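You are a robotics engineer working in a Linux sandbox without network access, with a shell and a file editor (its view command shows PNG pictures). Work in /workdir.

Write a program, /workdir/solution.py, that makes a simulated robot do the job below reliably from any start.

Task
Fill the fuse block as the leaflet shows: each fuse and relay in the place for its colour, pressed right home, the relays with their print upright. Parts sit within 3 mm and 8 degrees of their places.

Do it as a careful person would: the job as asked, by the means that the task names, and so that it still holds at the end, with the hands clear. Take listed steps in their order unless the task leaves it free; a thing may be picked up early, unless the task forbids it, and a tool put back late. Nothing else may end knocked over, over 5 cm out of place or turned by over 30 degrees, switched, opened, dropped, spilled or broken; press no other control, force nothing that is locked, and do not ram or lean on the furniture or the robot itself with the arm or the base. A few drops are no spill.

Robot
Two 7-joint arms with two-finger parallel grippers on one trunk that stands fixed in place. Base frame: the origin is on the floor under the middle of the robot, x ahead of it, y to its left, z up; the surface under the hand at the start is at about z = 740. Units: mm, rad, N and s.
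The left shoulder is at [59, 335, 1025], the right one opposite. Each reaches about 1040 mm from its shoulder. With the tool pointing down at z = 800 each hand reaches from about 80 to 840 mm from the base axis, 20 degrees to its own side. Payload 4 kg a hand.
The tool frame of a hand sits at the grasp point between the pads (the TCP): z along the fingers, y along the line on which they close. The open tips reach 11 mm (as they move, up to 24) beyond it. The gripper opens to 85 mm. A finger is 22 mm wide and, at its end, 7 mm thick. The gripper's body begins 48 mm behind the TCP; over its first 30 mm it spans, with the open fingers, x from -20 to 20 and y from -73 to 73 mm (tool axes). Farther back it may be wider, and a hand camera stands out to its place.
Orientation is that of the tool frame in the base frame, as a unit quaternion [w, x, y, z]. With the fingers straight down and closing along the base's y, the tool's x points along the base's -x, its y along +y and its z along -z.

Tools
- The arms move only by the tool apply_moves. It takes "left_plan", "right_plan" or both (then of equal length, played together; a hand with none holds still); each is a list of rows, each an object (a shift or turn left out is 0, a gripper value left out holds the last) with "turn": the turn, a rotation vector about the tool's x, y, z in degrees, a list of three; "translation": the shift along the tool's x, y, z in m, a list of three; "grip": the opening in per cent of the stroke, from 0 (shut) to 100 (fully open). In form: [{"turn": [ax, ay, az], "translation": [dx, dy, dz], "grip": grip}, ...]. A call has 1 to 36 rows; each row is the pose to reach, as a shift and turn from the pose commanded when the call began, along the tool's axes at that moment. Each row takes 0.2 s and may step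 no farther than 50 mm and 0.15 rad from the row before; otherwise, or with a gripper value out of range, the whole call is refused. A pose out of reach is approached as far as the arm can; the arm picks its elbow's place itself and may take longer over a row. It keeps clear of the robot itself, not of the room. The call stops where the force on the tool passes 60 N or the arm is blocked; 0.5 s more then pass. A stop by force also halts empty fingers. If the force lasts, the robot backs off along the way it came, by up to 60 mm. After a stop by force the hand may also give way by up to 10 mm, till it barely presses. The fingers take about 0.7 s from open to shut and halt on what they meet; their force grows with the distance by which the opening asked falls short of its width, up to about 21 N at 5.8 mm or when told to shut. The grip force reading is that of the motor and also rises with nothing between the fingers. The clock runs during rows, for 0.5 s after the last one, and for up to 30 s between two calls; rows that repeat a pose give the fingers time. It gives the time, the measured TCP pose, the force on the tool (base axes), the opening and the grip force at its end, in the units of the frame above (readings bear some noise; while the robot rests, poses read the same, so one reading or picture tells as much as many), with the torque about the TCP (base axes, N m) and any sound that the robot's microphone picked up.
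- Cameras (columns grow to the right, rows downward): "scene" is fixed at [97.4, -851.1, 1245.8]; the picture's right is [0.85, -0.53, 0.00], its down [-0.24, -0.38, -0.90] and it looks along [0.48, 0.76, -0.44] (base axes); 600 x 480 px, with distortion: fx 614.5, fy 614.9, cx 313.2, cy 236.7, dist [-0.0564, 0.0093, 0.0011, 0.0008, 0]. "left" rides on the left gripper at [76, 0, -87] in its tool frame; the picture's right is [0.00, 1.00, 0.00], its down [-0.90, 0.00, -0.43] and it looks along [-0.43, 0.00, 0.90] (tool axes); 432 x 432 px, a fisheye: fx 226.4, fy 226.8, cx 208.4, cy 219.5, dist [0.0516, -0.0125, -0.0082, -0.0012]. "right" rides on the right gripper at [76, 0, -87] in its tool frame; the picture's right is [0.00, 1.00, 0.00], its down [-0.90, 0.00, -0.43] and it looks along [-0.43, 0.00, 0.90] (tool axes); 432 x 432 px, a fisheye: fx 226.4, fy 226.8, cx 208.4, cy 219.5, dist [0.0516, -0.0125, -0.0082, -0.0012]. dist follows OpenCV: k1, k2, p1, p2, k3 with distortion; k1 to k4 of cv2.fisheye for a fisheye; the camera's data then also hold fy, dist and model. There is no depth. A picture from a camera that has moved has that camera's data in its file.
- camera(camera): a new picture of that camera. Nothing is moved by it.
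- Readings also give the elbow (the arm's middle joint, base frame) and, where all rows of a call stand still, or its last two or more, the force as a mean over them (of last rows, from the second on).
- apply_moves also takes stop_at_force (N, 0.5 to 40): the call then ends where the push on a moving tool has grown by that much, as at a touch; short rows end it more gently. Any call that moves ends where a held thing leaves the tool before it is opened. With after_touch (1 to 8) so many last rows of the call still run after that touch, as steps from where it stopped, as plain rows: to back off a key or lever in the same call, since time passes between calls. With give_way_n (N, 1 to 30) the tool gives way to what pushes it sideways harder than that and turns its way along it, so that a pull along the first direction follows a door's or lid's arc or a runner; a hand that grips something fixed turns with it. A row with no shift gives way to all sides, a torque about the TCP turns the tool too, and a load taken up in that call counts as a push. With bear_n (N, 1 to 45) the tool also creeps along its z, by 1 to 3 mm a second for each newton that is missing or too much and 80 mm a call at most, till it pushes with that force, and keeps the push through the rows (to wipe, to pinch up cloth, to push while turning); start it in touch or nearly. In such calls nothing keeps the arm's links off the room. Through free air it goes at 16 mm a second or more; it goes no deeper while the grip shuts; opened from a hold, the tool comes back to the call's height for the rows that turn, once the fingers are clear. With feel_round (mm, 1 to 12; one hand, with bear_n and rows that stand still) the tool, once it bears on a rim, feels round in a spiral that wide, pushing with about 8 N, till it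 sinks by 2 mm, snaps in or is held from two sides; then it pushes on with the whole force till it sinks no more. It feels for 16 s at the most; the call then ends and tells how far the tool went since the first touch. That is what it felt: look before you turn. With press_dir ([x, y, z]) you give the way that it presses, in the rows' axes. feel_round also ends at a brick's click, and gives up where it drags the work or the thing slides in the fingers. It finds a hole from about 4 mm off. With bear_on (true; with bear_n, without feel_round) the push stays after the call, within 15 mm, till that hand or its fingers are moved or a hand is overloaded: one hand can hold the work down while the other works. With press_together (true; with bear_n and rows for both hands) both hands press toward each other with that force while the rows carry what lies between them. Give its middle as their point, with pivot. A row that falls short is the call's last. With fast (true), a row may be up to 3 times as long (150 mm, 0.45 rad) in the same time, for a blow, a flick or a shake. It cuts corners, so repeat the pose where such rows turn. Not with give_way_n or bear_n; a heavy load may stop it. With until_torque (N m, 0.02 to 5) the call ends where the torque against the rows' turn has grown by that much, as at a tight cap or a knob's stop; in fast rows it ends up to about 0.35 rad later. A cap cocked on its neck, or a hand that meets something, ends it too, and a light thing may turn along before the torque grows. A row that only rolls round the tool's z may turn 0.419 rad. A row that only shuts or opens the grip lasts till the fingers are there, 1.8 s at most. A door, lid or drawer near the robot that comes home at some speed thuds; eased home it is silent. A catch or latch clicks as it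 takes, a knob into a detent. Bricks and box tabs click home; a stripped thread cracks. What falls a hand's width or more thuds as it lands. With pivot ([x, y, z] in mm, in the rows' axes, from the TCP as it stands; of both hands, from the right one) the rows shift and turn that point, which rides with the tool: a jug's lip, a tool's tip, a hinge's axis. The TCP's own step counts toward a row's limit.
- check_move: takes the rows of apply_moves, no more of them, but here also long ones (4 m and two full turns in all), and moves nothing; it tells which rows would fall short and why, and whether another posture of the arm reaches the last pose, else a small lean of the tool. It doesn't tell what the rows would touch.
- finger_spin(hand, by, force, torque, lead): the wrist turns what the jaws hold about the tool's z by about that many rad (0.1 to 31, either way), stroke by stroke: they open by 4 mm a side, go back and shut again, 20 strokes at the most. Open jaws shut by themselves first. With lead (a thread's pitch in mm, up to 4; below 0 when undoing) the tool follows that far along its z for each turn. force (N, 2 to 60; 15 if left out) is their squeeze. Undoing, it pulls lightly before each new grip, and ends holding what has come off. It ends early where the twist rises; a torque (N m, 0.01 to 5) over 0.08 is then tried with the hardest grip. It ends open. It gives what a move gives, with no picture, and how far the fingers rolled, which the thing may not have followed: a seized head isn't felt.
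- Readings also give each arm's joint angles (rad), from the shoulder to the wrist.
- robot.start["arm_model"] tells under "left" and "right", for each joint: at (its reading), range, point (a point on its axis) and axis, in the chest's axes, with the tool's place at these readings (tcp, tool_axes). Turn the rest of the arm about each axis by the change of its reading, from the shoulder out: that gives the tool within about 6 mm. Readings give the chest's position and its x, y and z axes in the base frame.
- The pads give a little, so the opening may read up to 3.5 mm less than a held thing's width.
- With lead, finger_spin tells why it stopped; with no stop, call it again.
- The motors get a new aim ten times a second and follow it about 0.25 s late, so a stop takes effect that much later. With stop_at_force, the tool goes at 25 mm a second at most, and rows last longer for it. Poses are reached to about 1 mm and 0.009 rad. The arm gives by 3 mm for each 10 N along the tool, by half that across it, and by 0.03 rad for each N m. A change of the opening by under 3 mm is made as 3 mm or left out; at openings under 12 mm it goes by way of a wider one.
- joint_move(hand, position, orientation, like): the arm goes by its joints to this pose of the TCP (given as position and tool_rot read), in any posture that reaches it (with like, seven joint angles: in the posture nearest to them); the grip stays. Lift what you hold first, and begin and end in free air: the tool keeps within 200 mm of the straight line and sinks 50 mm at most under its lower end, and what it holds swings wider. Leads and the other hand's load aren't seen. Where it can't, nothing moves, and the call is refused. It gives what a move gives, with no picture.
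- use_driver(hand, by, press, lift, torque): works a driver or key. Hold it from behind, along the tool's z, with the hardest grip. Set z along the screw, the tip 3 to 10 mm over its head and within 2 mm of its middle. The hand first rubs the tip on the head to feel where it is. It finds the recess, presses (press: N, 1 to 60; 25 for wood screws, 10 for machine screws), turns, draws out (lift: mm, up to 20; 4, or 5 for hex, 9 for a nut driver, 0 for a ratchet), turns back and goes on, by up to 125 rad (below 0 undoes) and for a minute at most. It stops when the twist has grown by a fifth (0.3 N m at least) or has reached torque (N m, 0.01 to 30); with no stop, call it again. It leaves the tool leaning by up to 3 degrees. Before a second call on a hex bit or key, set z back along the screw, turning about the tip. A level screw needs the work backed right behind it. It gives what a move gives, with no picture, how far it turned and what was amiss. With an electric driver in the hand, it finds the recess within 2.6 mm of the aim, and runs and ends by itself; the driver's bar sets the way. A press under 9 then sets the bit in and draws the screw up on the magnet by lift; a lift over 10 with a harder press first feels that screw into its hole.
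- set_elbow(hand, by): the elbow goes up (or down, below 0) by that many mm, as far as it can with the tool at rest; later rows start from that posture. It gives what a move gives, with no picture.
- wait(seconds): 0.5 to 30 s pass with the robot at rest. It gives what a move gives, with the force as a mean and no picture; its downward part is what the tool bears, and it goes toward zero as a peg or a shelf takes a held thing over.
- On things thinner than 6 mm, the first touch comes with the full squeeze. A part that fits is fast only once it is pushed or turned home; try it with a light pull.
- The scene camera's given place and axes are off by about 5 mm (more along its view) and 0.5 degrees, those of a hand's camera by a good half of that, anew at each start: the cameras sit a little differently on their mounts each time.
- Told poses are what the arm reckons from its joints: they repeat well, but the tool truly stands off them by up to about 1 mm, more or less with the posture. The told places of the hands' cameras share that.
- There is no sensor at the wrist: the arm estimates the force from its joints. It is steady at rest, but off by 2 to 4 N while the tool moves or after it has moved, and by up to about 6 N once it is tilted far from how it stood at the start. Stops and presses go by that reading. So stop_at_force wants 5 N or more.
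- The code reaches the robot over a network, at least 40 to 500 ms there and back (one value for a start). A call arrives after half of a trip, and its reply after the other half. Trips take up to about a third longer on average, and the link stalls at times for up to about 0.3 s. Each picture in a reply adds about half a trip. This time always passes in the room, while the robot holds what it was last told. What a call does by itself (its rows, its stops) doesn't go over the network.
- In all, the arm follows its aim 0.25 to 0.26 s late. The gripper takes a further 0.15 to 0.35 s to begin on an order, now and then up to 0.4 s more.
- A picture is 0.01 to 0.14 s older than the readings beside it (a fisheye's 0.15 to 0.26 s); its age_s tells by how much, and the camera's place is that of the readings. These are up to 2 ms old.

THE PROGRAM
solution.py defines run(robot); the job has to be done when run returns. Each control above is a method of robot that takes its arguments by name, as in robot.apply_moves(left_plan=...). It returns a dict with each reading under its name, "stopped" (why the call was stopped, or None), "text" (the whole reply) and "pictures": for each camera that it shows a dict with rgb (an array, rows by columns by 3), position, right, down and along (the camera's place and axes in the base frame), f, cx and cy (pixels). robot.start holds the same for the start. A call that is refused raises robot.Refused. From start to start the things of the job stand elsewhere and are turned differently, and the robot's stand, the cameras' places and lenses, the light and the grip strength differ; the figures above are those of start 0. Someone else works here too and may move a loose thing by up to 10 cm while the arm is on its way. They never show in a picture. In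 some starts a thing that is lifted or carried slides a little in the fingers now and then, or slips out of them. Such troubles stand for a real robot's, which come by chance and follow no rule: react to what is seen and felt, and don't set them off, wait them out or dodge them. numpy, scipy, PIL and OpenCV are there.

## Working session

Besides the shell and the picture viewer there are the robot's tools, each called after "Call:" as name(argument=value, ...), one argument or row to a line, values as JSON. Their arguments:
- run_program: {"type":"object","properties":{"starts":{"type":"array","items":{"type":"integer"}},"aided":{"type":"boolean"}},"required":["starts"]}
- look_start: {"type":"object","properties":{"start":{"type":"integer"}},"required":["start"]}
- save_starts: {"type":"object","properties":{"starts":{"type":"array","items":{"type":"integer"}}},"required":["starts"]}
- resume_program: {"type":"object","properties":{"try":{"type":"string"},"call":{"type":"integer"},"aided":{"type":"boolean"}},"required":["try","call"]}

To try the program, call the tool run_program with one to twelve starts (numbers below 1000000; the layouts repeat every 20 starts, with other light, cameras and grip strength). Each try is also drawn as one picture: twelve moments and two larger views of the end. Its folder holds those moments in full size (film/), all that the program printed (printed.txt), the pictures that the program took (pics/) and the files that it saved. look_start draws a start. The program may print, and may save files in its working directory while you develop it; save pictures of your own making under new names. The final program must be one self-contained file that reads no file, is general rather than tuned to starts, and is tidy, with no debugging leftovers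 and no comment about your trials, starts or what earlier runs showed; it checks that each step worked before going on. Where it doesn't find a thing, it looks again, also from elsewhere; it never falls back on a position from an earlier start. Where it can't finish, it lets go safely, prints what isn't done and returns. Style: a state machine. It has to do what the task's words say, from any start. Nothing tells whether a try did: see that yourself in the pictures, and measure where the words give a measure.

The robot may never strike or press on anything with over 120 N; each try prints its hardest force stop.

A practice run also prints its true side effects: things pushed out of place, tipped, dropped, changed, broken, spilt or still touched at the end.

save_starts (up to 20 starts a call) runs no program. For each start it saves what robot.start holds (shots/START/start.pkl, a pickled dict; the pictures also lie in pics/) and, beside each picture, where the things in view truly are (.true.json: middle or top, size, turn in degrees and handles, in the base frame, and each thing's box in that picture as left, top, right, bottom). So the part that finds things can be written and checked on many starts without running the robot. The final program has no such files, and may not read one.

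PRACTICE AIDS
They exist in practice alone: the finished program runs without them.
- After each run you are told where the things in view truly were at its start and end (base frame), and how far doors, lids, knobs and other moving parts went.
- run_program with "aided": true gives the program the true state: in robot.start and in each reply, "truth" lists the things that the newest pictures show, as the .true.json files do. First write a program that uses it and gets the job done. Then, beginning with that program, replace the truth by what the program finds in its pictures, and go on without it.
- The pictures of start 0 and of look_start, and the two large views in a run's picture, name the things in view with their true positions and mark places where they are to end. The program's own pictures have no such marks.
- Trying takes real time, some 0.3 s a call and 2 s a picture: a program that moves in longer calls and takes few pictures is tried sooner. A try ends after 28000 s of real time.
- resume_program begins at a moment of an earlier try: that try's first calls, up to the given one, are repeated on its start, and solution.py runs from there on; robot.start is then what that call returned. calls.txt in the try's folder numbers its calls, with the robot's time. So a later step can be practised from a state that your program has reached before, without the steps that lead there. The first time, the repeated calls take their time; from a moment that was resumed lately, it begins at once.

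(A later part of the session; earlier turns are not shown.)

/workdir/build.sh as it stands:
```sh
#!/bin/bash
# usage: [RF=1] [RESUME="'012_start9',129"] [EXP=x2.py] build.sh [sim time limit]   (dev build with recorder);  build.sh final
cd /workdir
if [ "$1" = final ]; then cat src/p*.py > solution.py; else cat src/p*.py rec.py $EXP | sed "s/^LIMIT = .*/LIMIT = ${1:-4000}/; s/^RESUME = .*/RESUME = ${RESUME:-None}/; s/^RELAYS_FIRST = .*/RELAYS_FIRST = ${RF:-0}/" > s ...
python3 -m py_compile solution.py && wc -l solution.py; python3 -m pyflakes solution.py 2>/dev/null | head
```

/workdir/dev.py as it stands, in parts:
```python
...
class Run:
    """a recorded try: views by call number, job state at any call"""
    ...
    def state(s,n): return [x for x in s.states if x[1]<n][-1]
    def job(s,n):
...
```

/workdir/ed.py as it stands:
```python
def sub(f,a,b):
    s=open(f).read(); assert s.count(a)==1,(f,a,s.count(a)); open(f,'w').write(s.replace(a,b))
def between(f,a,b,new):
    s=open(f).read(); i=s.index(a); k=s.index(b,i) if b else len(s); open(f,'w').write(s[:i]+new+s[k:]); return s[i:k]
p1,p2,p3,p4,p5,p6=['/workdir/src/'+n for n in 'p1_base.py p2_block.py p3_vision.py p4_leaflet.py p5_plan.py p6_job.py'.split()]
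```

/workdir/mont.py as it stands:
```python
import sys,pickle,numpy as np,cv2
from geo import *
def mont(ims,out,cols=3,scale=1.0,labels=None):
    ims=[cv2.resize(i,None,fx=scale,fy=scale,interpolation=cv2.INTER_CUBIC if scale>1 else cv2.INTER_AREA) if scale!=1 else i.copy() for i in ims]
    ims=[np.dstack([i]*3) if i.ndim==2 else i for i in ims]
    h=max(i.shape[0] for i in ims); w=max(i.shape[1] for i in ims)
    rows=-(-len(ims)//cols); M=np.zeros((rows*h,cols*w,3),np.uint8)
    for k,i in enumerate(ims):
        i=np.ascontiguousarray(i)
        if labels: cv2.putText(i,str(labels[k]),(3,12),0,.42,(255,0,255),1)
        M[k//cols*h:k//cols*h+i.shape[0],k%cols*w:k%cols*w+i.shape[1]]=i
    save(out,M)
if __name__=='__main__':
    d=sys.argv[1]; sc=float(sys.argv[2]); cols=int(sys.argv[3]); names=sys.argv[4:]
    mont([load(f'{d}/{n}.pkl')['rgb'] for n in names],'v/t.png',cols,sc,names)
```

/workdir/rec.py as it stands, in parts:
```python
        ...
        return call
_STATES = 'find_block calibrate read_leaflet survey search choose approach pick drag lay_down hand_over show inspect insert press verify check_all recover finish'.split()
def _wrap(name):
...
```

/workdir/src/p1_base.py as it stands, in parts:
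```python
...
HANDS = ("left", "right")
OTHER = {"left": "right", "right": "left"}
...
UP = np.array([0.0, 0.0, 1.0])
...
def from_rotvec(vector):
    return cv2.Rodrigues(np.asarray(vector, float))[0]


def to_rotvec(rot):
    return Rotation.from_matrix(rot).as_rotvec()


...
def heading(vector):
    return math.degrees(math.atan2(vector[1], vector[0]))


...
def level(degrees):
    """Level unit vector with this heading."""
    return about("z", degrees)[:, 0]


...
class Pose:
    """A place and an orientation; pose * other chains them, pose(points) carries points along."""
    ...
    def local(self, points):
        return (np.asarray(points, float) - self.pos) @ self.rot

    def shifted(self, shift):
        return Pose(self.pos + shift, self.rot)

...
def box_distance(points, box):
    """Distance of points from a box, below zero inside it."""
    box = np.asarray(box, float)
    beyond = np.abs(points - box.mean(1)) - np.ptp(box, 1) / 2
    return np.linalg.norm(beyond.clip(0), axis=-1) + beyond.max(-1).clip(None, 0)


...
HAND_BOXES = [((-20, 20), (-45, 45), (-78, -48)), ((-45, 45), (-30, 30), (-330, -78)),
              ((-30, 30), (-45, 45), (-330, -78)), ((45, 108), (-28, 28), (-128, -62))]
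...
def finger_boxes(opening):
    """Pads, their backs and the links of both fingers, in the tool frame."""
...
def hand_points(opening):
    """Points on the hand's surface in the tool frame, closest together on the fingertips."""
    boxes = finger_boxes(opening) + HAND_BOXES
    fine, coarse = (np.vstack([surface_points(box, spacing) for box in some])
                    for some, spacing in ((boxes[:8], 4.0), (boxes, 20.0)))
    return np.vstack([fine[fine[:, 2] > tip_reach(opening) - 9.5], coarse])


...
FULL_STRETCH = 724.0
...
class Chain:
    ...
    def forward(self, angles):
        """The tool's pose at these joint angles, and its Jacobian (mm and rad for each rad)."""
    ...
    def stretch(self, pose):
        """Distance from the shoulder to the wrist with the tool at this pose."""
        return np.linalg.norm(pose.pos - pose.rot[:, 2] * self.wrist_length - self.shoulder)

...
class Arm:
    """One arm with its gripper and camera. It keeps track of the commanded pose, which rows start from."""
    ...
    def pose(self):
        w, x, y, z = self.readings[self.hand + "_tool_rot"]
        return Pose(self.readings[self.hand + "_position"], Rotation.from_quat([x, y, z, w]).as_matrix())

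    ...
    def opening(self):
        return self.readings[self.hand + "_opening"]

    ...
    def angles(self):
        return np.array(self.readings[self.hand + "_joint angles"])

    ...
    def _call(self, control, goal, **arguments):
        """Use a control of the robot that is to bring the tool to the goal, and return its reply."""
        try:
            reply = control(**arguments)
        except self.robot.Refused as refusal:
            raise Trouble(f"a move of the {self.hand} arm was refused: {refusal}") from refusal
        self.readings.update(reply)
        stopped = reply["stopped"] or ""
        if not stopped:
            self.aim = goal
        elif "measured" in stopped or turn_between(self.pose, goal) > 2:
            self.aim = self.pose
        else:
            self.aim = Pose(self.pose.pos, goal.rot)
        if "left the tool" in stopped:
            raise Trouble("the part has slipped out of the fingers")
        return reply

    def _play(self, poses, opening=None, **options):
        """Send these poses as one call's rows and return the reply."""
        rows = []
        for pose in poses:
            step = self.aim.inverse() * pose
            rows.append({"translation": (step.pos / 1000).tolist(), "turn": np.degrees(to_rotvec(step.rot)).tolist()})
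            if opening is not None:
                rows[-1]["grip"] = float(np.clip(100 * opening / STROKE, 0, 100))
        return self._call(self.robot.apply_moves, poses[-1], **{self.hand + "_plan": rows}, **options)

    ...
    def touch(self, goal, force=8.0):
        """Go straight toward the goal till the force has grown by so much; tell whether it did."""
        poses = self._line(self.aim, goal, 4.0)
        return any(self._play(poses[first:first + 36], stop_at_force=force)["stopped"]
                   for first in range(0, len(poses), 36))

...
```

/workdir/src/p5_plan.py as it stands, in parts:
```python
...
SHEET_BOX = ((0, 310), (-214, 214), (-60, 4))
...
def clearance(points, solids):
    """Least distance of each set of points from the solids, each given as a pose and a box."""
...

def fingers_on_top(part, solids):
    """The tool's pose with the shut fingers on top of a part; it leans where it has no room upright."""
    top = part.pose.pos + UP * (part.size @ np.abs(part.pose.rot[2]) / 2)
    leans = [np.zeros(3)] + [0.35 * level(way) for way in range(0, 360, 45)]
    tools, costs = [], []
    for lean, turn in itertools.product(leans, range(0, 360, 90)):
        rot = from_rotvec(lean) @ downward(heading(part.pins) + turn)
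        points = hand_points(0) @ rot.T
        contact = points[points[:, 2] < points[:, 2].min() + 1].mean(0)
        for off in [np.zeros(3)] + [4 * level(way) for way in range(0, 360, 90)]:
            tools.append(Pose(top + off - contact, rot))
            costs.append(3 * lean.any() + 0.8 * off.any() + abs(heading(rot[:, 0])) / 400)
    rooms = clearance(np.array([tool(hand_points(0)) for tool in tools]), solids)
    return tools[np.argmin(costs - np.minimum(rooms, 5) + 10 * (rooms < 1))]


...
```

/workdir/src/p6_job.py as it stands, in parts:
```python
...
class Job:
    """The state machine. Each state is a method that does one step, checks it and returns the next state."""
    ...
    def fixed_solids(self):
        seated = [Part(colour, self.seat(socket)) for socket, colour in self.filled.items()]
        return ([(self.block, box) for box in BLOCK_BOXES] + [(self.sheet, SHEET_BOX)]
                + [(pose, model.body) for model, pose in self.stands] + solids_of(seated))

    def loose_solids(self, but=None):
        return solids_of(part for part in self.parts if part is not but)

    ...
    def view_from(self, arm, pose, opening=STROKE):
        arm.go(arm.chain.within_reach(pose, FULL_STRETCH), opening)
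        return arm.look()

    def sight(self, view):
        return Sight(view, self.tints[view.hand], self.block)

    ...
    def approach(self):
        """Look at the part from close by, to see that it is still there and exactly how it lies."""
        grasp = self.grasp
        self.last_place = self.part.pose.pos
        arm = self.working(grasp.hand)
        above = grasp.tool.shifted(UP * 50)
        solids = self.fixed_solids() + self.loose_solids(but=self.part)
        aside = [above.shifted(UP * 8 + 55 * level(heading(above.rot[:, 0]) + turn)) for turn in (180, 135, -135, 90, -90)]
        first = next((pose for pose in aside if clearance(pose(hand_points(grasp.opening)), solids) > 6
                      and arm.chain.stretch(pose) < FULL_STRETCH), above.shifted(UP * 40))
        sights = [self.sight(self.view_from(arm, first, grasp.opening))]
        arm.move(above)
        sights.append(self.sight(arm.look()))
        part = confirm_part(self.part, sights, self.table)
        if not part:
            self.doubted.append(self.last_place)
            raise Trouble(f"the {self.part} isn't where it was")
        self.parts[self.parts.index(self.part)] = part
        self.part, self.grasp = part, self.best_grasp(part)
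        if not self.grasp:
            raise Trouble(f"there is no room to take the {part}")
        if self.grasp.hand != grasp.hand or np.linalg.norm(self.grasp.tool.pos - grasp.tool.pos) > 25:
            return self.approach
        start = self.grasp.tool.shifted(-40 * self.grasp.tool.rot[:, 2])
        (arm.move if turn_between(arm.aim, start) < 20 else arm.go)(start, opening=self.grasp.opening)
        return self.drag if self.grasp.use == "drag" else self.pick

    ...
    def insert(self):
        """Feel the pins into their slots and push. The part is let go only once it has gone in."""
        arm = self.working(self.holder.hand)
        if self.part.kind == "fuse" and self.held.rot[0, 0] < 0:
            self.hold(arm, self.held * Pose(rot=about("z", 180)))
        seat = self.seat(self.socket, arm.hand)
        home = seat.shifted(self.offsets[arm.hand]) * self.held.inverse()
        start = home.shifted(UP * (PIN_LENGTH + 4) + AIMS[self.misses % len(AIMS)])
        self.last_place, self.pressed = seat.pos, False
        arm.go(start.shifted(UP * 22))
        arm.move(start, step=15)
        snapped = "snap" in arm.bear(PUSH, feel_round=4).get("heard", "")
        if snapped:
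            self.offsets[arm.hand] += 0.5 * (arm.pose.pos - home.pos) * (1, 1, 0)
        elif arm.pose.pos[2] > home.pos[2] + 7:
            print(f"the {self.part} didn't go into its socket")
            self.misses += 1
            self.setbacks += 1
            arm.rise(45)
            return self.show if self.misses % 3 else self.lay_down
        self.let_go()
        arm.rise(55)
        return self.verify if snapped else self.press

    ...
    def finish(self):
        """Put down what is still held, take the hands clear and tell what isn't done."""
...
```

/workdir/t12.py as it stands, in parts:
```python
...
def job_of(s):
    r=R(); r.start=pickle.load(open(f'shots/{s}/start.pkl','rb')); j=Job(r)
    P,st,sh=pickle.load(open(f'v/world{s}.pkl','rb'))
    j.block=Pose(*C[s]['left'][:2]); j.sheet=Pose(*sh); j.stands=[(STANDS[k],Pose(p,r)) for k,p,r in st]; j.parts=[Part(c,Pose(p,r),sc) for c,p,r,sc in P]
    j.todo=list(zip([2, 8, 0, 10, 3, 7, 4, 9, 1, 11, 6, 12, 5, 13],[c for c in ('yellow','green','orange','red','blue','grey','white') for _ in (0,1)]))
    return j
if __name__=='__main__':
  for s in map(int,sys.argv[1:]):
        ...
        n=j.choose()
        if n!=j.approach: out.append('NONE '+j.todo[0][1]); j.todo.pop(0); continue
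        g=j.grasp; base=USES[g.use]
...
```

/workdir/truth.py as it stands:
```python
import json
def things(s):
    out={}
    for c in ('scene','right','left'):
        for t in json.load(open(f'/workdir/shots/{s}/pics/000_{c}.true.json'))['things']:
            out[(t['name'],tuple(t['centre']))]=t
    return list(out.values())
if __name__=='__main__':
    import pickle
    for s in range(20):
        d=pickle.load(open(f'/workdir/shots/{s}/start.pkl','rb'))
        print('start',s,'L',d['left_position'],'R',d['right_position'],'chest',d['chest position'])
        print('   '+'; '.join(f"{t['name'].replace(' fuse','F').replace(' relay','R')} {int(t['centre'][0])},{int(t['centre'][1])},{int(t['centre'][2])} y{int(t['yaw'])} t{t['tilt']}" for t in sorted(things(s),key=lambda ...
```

```bash
cd /workdir && export OMP_NUM_THREADS=1 OPENBLAS_NUM_THREADS=1
cat > mock.py <<'E'
import dev
from dev import *
from t12 import job_of
class Fake:
    class Refused(Exception): pass
    def __init__(s,j): s.j=j; s.t=0; s.joint=0; s.worst=collections.defaultdict(lambda:-1e9); s.state=''
    def mark(s,k,v):
        if v>s.worst[k]: s.worst[k]=v; s.worst[k+'@']=s.state
    def watch(s,a,q):
        j=s.j; tool,_=a.chain.forward(q); o=j.arms[OTHER[a.hand]]
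        P=tool(hand_points(round(a.opening)))
        s.mark('sheet',-float(clearance(P,[(j.sheet,SHEET_BOX)])))
        if s.state not in('pick','drag','insert','press','lay_down','approach'):
            Q=P if a.load is None else np.vstack([P,tool(a.load)])
            s.mark('fixed',-float(clearance(Q,j.fixed_solids()+j.loose_solids())))
        if s.state not in('hand_over','inspect'): s.mark('other',-float(min(box_distance(o.pose.local(P),b).min() for b in HAND_BOXES+finger_boxes(o.opening))))
        if a.hand=='left': s.mark('wristy',float(j.block.local(tool.pos-309*tool.rot[:,2])[1]))
        s.mark('q3',abs(q[2])); s.mark('q4',q[3]); s.mark('q6',abs(q[5])); s.mark('q7',abs(q[6]))
    def reply(s,a,q,pose,op):
        x,y,z,w=Rotation.from_matrix(pose.rot).as_quat(); h=a.hand
        return {h+'_position':pose.pos,h+'_tool_rot':[w,x,y,z],h+'_joint angles':q,h+'_opening':op,'stopped':None,'heard':'snap'}
    def apply_moves(s,left_plan=None,right_plan=None,**kw):
        a=s.j.arms['left' if left_plan else 'right']; q=a.angles; op=a.opening
        for row in left_plan or right_plan:
            goal=a.aim*Pose(np.array(row['translation'])*1000,from_rotvec(np.radians(row['turn'])))
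            for _ in range(4):
                t,J=a.chain.forward(q); W=np.array([1,1,1,300,300,300.]); e=np.r_[goal.pos-t.pos,to_rotvec(goal.rot@t.rot.T)]*W; J=J*W[:,None]
                q=q+J.T@np.linalg.solve(J@J.T+25*np.eye(6),e)
            s.mark('miss',np.linalg.norm(a.chain.forward(q)[0].pos-goal.pos)); s.watch(a,q); s.t+=.2
            if 'grip' in row:
                op=row['grip']*.85
                if op==0 and s.state in('pick','hand_over'): op=s.j.part.size[1] if s.state=='hand_over' or abs(s.j.part.pose.rot[:,1]@goal.rot[:,1])>.7 else s.j.part.size[0]
        s.t+=.7; r=s.reply(a,q,goal,op)
        if s.state=='drag' and 'stop_at_force' in kw: r['stopped']='measured'
        if 'feel_round' in kw: r=s.reply(a,q,goal.shifted(-UP*16.5),op); r['stopped']='measured'
        return r
    def joint_move(s,hand,position,orientation,like):
        a=s.j.arms[hand]; w,x,y,z=orientation
        for q in np.linspace(a.angles,like,15): s.watch(a,q)
        s.t+=1.5+np.abs(a.angles-like).max()/.35; s.joint+=1
        return s.reply(a,np.array(like),Pose(position,Rotation.from_quat([x,y,z,w]).as_matrix()),a.opening)
dev.confirm_part=lambda p,*a:p; dev.fit_held=lambda p,t,h,s:h; dev.is_seated=lambda *a:True
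rng=np.random.default_rng(0); dev.find_roll=lambda *a:90*int(rng.integers(4))
Arm.look=lambda s:None; Job.sight=lambda s,v:None; Job.sights_of_held=lambda s,*v:None
def prepared(n):
    j=job_of(n); f=Fake(j); j.blocks={h:j.block for h in HANDS}
    for a in j.arms.values(): a.robot=f; a.front,a.middle,a.table=j.block.pos[0]+45,j.block.pos[1],740
    return j,f
if __name__=='__main__':
  for n in map(int,sys.argv[1:]):
    j,f=prepared(n); st=j.choose; t0=time.time(); c=collections.Counter()
    try:
        while st:
            f.state=st.__name__; c[f.state]+=1
            if f.state in('search','survey'): print('  ',f.state,j.part); break
            st=st()
        j.finish()
    except Trouble as e: print('TROUBLE',f.state,e)
    print(n,'sim',round(f.t),'joint',f.joint,'cpu',round(time.time()-t0),' '.join(f"{k}={v:.1f}@{f.worst[k+'@'][:4]}" for k,v in list(f.worst.items()) if k[-1]!='@'),flush=True)
E
(python3 mock.py 0 1 2 3 4 5 6 7 8 9 > v/m1.txt 2>&1 &  python3 mock.py 10 11 12 13 14 15 16 17 18 19 > v/m2.txt 2>&1; wait); cat v/m1.txt v/m2.txt | grep -v "^done"
```

```text
Traceback (most recent call last):
  File "/workdir/mock.py", line 56, in <module>
    st=st()
  File "<string>", line 1682, in check_all
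  File "<string>", line 1682, in <lambda>
AttributeError: 'NoneType' object has no attribute 'view'
Traceback (most recent call last):
  File "/workdir/mock.py", line 56, in <module>
    st=st()
  File "<string>", line 1682, in check_all
  File "<string>", line 1682, in <lambda>
AttributeError: 'NoneType' object has no attribute 'view'
```

```bash
cd /workdir && export OMP_NUM_THREADS=1 OPENBLAS_NUM_THREADS=1; sed -i "s/            if f.state in('search','survey')/            if f.state=='check_all': break\n            if f.state in('search','survey')/" mock.py
(python3 mock.py 0 1 2 3 4 5 6 7 8 9 > v/m1.txt 2>&1 &  python3 mock.py 10 11 12 13 14 15 16 17 18 19 > v/m2.txt 2>&1; wait); cat v/m1.txt v/m2.txt | grep -v "^done" | cut -c1-200
```

```text
Still running in the background as job /tmp/bash_jobs.1000/c2ee3bfaed20 (pid 4520).
```

```bash
cd /workdir; cat v/m1.txt v/m2.txt | grep -v "^done" | cut -c1-200; ps aux | grep mock | head
```

```text
0 sim 952 joint 100 cpu 47 sheet=-5.1@appr other=-18.2@inse q3=0.7@appr q4=2.3@pick q6=1.5@inse q7=2.6@appr wristy=564.5@inse miss=0.0@chec fixed=-5.1@hand
1 sim 895 joint 103 cpu 41 sheet=-17.1@inse other=-16.2@inse q3=0.9@appr q4=2.4@appr q6=1.5@inse q7=2.8@appr wristy=564.5@inse miss=0.0@chec fixed=-13.9@hand
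2 sim 776 joint 82 cpu 33 sheet=-14.6@appr other=-14.7@show q3=1.1@appr q4=2.4@pick q6=1.5@appr q7=2.8@appr wristy=564.5@inse miss=0.0@chec fixed=-15.7@hand
3 sim 998 joint 107 cpu 38 sheet=-6.5@pick other=-20.2@inse q3=0.4@appr q4=2.4@appr q6=1.5@inse q7=3.2@chec wristy=564.5@inse miss=0.0@appr fixed=-13.2@hand
10 sim 871 joint 96 cpu 35 sheet=-1.6@pick other=-14.3@show q3=1.1@appr q4=2.2@appr q6=1.6@appr q7=2.9@appr wristy=564.5@inse miss=0.0@appr fixed=-14.0@hand
11 sim 908 joint 100 cpu 42 sheet=2.0@appr other=-17.8@inse q3=1.1@appr q4=2.5@appr q6=1.5@appr q7=2.8@appr wristy=564.5@inse miss=0.0@appr fixed=-14.7@hand
12 sim 944 joint 109 cpu 45 sheet=-5.3@pick other=-14.7@show q3=1.0@appr q4=2.2@appr q6=1.5@appr q7=2.8@appr wristy=564.5@inse miss=0.0@appr fixed=-11.2@hand
13 sim 1059 joint 108 cpu 43 miss=0.0@appr sheet=-8.6@pick other=-14.1@inse q3=0.5@hand q4=2.2@appr q6=1.5@inse q7=2.8@appr fixed=-17.4@hand wristy=564.5@inse
14 sim 947 joint 92 cpu 40 miss=0.0@appr sheet=-4.7@pick other=-16.1@inse q3=0.5@appr q4=2.5@appr q6=1.6@inse q7=3.2@appr wristy=564.5@inse fixed=-17.2@hand
15 sim 1065 joint 118 cpu 47 sheet=-7.2@appr other=-13.9@inse q3=0.5@appr q4=2.6@pick q6=1.5@appr q7=2.8@appr wristy=564.5@inse miss=0.0@hand fixed=-18.2@hand
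16 sim 823 joint 95 cpu 31 sheet=-23.3@inse other=-14.3@show q3=1.2@appr q4=2.3@pick q6=1.8@appr q7=2.8@appr wristy=564.5@inse miss=0.0@chec fixed=-20.8@insp
17 sim 893 joint 91 cpu 36 sheet=-21.5@inse other=-18.5@inse q3=1.3@appr q4=2.4@pick q6=1.7@appr q7=3.2@appr wristy=564.5@inse miss=0.0@appr fixed=-13.7@hand
18 sim 1053 joint 110 cpu 43 sheet=-25.8@inse other=-20.7@inse q3=1.2@hand q4=2.4@appr q6=1.9@hand q7=3.0@chec miss=0.0@chec fixed=-13.9@hand wristy=564.5@inse
19 sim 841 joint 91 cpu 38 sheet=-6.4@pick other=-14.3@show q3=1.0@hand q4=2.3@appr q6=1.5@inse q7=2.5@hand miss=0.0@appr fixed=-16.0@hand wristy=564.5@inse
agent     4850  0.0  0.0   4320  2668 ?        S    09:08   0:00 grep mock
```

```bash
cd /workdir; kill -- -$(cat /tmp/bash_jobs.1000/c2ee3bfaed20/pid); export OMP_NUM_THREADS=1 OPENBLAS_NUM_THREADS=1; python3 - <<'E'
from ed import *
sub('mock.py',"            st=st()\n","            if os.environ.get('V'): print(f.state,j.part,j.part and j.block.local(j.part.pose.pos),j.part and j.part.pins,j.grasp and j.grasp[:3],j.socket)\n            if sum(c.values())>200: print('LOOP',n); break\n            st=st()\n")
E
V=1 timeout 300 python3 mock.py 4 | tail -12 | cut -c1-200; python3 - <<'E'
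from dev import *
for f in sorted(glob.glob('/workdir/runs/014_*')):
    R=Run(f); Q={h:np.array([r[h+'_joint angles'] for _,_,r in R.log if h+'_joint angles' in r]) for h in HANDS}
    print(f[-7:],[np.percentile(np.abs(Q[h][:,2]),[50,90,99,100]) for h in HANDS],[Q[h][:,3].max() for h in HANDS])
E
```

```text
approach red fuse [148.53 493.87 -28.19] [-0.81 -0.58 -0.05] (np.float64(12.2), 'drag', 'left') 9
drag red fuse [148.53 493.87 -28.19] [-0.81 -0.58 -0.05] (np.float64(12.2), 'drag', 'left') 9
choose red fuse [164.53 493.87 -28.19] [-0.81 -0.58 -0.05] (np.float64(12.2), 'drag', 'left') 9
approach red fuse [164.53 493.87 -28.19] [-0.81 -0.58 -0.05] (np.float64(12.2), 'drag', 'left') 9
drag red fuse [164.53 493.87 -28.19] [-0.81 -0.58 -0.05] (np.float64(12.2), 'drag', 'left') 9
choose red fuse [180.53 493.87 -28.19] [-0.81 -0.58 -0.05] (np.float64(12.2), 'drag', 'left') 9
approach red fuse [180.53 493.87 -28.19] [-0.81 -0.58 -0.05] (np.float64(12.2), 'drag', 'left') 9
drag red fuse [180.53 493.87 -28.19] [-0.81 -0.58 -0.05] (np.float64(12.2), 'drag', 'left') 9
choose red fuse [188.53 507.73 -28.19] [-0.81 -0.58 -0.05] (np.float64(12.2), 'drag', 'left') 9
LOOP 4
not done: the red fuse of socket 9, the blue fuse of socket 1, the blue fuse of socket 11, the grey relay of socket 6, the grey relay of socket 12, the white relay of socket 5, the white relay of sock
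4 sim 1032 joint 52 cpu 72 sheet=-31.2@inse other=-25.1@inse q3=1.2@hand q4=2.3@appr q6=1.7@hand q7=2.7@appr miss=0.0@choo fixed=-21.8@insp wristy=564.5@inse
_start0 [array([0.04, 0.15, 0.66, 0.66]), array([0.06, 0.19, 0.36, 0.71])] [np.float64(2.33), np.float64(2.33)]
start19 [array([0.08, 0.23, 0.99, 0.99]), array([0.03, 0.18, 0.64, 0.68])] [np.float64(2.532), np.float64(2.309)]
_start2 [array([0.05, 0.48, 1.1 , 1.14]), array([0.03, 0.19, 0.24, 0.26])] [np.float64(2.532), np.float64(2.311)]
_start3 [array([0.06, 0.26, 0.4 , 0.48]), array([0.04, 0.22, 0.29, 0.32])] [np.float64(2.299), np.float64(2.358)]
_start4 [array([0.04, 0.09, 1.16, 1.16]), array([0.04, 0.15, 0.18, 0.73])] [np.float64(2.173), np.float64(2.157)]
_start6 [array([0.16, 0.57, 0.76, 0.76]), array([0.05, 0.29, 0.78, 0.87])] [np.float64(2.471), np.float64(2.438)]
_start7 [array([0.11, 0.29, 0.72, 0.72]), array([0.04, 0.12, 0.2 , 0.21])] [np.float64(2.189), np.float64(2.192)]
_start8 [array([0.04, 0.09, 0.98, 1.07]), array([0.03, 0.15, 0.18, 0.19])] [np.float64(2.316), np.float64(2.161)]
```

```bash
cd /workdir; export OMP_NUM_THREADS=1 OPENBLAS_NUM_THREADS=1; V=1 timeout 100 python3 mock.py 4 | grep -m14 "red fuse" | cut -c1-200; python3 - <<'E'
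from dev import *
for f in sorted(glob.glob('/workdir/runs/014_*')):
    R=Run(f); rd=dict(R.log[0][2]); by=R.job(len(R.log)-2).block.pos; top=-1e9
    for n,(name,kw,r) in enumerate(R.log[1:],1):
        if name=='apply_moves' and 'refused' not in R.log[n-1][2] and 'refused' not in r:
            h='left' if 'left_plan' in kw else 'right'; a,b=rd[h+'_joint angles'],r[h+'_joint angles']
            if abs(b[2])>.55 and abs(b[2]-a[2])>.15: print(f[-7:],n,R.state(n)[0],h[0],np.array(rd[h+'_position'])-by*(0,1,0),np.array(r[h+'_position'])-by*(0,1,0),a[2],b[2],'elbow',np.array(r[h+'_elbow'])-by*(0,1,0))
        if name!='camera' and 'refused' not in r: rd.update(r); top=max(top,rd['left_elbow'][1]-by[1])
    print(f[-7:],by,'elbow y max',top)
E
```

```text
approach red fuse [-30.21 303.83 -29.8 ] [-0.98 -0.15 -0.09] (np.float64(1.4494261914395679), 'pass', 'left') 4
pick red fuse [-30.21 303.83 -29.8 ] [-0.98 -0.15 -0.09] (np.float64(1.4494261914395679), 'pass', 'left') 4
hand_over red fuse [-30.21 303.83 -29.8 ] [-0.98 -0.15 -0.09] (np.float64(1.4494261914395679), 'pass', 'left') 4
inspect red fuse [-30.21 303.83 -29.8 ] [-0.98 -0.15 -0.09] (np.float64(1.4494261914395679), 'pass', 'left') 4
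insert red fuse [-30.21 303.83 -29.8 ] [-0.98 -0.15 -0.09] (np.float64(1.4494261914395679), 'pass', 'left') 4
verify red fuse [-30.21 303.83 -29.8 ] [-0.98 -0.15 -0.09] (np.float64(1.4494261914395679), 'pass', 'left') 4
choose red fuse [-29.   -6.   10.2] [ 0.  0. -1.] (np.float64(1.4494261914395679), 'pass', 'left') 4
approach red fuse [-22.96 172.94 -28.19] [-0.81 -0.58 -0.05] (np.float64(12.3), 'drag', 'left') 9
drag red fuse [-22.96 172.94 -28.19] [-0.81 -0.58 -0.05] (np.float64(12.3), 'drag', 'left') 9
choose red fuse [-22.96 196.94 -28.19] [-0.81 -0.58 -0.05] (np.float64(12.3), 'drag', 'left') 9
approach red fuse [-22.96 196.94 -28.19] [-0.81 -0.58 -0.05] (np.float64(13.1), 'drag', 'left') 9
drag red fuse [-22.96 196.94 -28.19] [-0.81 -0.58 -0.05] (np.float64(13.1), 'drag', 'left') 9
choose red fuse [-99.03 152.69 -28.19] [-0.81 -0.58 -0.05] (np.float64(13.1), 'drag', 'left') 9
approach red fuse [-99.03 152.69 -28.19] [-0.81 -0.58 -0.05] (np.float64(12.2), 'drag', 'left') 9
_start0 [ 527.63 -119.31  774.25] elbow y max 522.3071737336663
start19 145 insert l [427.3    2.48 901.4 ] [429.2    1.78 901.1 ] -0.607 -0.836 elbow [ 366.1   530.28 1094.9 ]
start19 [528.65  79.62 774.35] elbow y max 530.2758405085036
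_start2 [529.1  -21.2  773.95] elbow y max 519.3023742098013
_start3 [529.36 -70.8  774.85] elbow y max 529.7998207845495
_start4 [ 578.82 -120.35  774.35] elbow y max 601.453702649636
_start6 [478.71 -20.11 774.45] elbow y max 545.2060302389951
_start7 [579.48  30.07 774.25] elbow y max 497.932887523586
_start8 [ 579.39 -120.49  773.85] elbow y max 650.5851917259431Traceback (most recent call last):
  File "/workdir/mock.py", line 57, in <module>
    if os.environ.get('V'): print(f.state,j.part,j.part and j.block.local(j.part.pose.pos),j.part and j.part.pins,j.grasp and j.grasp[:3],j.socket)
                            ~~~~~^^^^^^^^^^^^^^^^^^^^^^^^^^^^^^^^^^^^^^^^^^^^^^^^^^^^^^^^^^^^^^^^^^^^^^^^^^^^^^^^^^^^^^^^^^^^^^^^^^^^^^^^^^^^^^^^^^
BrokenPipeError: [Errno 32] Broken pipe
```

```bash
cd /workdir; export OMP_NUM_THREADS=1 OPENBLAS_NUM_THREADS=1; python3 - <<'E'
from ed import *
sub('mock.py',"        s.mark('sheet',-float(clearance(P,[(j.sheet,SHEET_BOX)])))\n","""        s.mark('sheet',-float(clearance(P,[(j.sheet,SHEET_BOX)])))
        if os.environ.get('W') and clearance(P,[(j.sheet,SHEET_BOX)])<6:
            D=box_distance(j.sheet.local(P),SHEET_BOX); print(s.state,j.grasp.use,j.block.local(tool.pos),round(heading(tool.rot[:,0])),round(a.opening),'pt',tool.local(P[D.argmin()]),j.sheet.local(P[D.argmin()]),D.min().round(1),'part',j.block.local(j.part.pose.pos))
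""")
E
(W=1 python3 mock.py 11 > v/m1.txt & W=1 python3 mock.py 10 > v/m2.txt; wait); cut -c1-200 v/m1.txt v/m2.txt
```

```text
approach drag [131.45 242.41  61.12] 57 38 pt [-0.   33.   17.24] [ 96.88 210.31   1.99] -2.0 part [185.78 257.32 -29.1 ]
approach drag [131.45 242.41  61.12] 57 38 pt [ 0.   33.   17.24] [ 96.88 210.31   1.99] -2.0 part [185.78 257.32 -29.1 ]
approach drag [158.38 247.98  57.12] 57 0 pt [-14.    34.   -14.35] [133.   215.04  -0.72] 1.0 part [185.78 257.32 -29.1 ]
drag drag [185.31 253.55  -2.88] 57 0 pt [-45.  30. -78.] [143.62 219.64  -2.89] 5.6 part [185.78 257.32 -29.1 ]
done: every socket is filled
11 sim 942 joint 102 cpu 19 sheet=2.0@appr other=-17.8@inse q3=1.1@appr q4=2.5@appr q6=1.5@appr q7=2.8@appr wristy=564.5@inse miss=0.0@appr fixed=-14.7@hand
pick pass [110.24 246.67  10.68] 153 41 pt [-11.   -28.    21.84] [ 20.9  215.91   9.47] 5.8 part [118.25 242.55 -29.68]
pick pass [110.24 246.67   6.68] 153 41 pt [-11.   -28.    21.84] [ 17.44 215.91   7.47] 4.0 part [118.25 242.55 -29.68]
pick pass [110.24 246.67   2.68] 153 41 pt [-11.   -28.    21.84] [ 13.97 215.91   5.47] 2.4 part [118.25 242.55 -29.68]
pick pass [110.24 246.67  -1.32] 153 41 pt [-11.   -28.    21.84] [ 10.51 215.91   3.47] 1.9 part [118.25 242.55 -29.68]
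pick pass [110.24 246.67  -5.32] 153 41 pt [-11.   -28.    18.04] [ 10.33 215.91   3.37] 1.9 part [118.25 242.55 -29.68]
pick pass [110.24 246.67  -9.32] 153 41 pt [ -8.   -31.    16.84] [  5.89 214.62   5.47] 1.6 part [118.25 242.55 -29.68]
pick pass [110.24 246.67  -9.32] 153 41 pt [ -8.   -31.    16.84] [  5.89 214.62   5.47] 1.6 part [118.25 242.55 -29.68]
pick pass [ 73.77 185.77   0.01] 44 41 pt [11.   28.   21.84] [  8.49 172.26   9.63] 5.6 part [ 78.01 185.67 -29.84]
pick pass [ 73.77 185.77  -3.99] 44 41 pt [11.   28.   21.84] [  5.02 172.26   7.63] 3.6 part [ 78.01 185.67 -29.84]
pick pass [ 73.77 185.77  -7.99] 44 41 pt [11.   28.   21.84] [  1.56 172.26   5.63] 1.6 part [ 78.01 185.67 -29.84]
pick pass [ 73.77 185.77  -7.99] 44 41 pt [11.   28.   21.84] [  1.56 172.26   5.63] 1.6 part [ 78.01 185.67 -29.84]
done: every socket is filled
10 sim 871 joint 96 cpu 16 sheet=-1.6@pick other=-14.3@show q3=1.1@appr q4=2.2@appr q6=1.6@appr q7=2.9@appr wristy=564.5@inse miss=0.0@appr fixed=-14.0@hand
```

```bash
cd /workdir; python3 - <<'E'
from ed import *
between(p6,'        above = grasp.tool.shifted(UP * 50)\n','        sights = [self.sight(self.view_from(arm, first','''        above = grasp.tool.shifted(UP * 50)
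        first = viewpoint_beside(above, grasp.opening, arm, self.fixed_solids() + self.loose_solids(but=self.part))
''')
sub(p5,'def fingers_on_top','''def viewpoint_beside(above, opening, arm, solids):
    """A pose for a second view of a part, from which the hand comes freely to the pose above the part."""
    points = above(hand_points(opening))
    for turn in (180, 135, -135, 90, -90):
        shift = UP * 8 + 55 * level(heading(above.rot[:, 0]) + turn)
        rooms = clearance(points + np.linspace(0, 1, 6)[:, None, None] * shift, solids)
        if rooms.min() > min(10, rooms[0] - 1) and arm.chain.stretch(above.shifted(shift)) < FULL_STRETCH:
            return above.shifted(shift)
    return above.shifted(UP * 40)


def fingers_on_top''')
E
./build.sh 2600; export OMP_NUM_THREADS=1; W=1 python3 mock.py 11 | cut -c1-200
```

```text
1853 solution.py
drag drag [185.31 253.55  -2.88] 57 0 pt [-45.  30. -78.] [143.62 219.64  -2.89] 5.6 part [185.78 257.32 -29.1 ]
done: every socket is filled
11 sim 942 joint 102 cpu 19 sheet=-5.6@drag other=-17.8@inse q3=1.1@appr q4=2.5@appr q6=1.5@appr q7=2.8@appr wristy=564.5@inse miss=0.0@appr fixed=-14.7@hand
```

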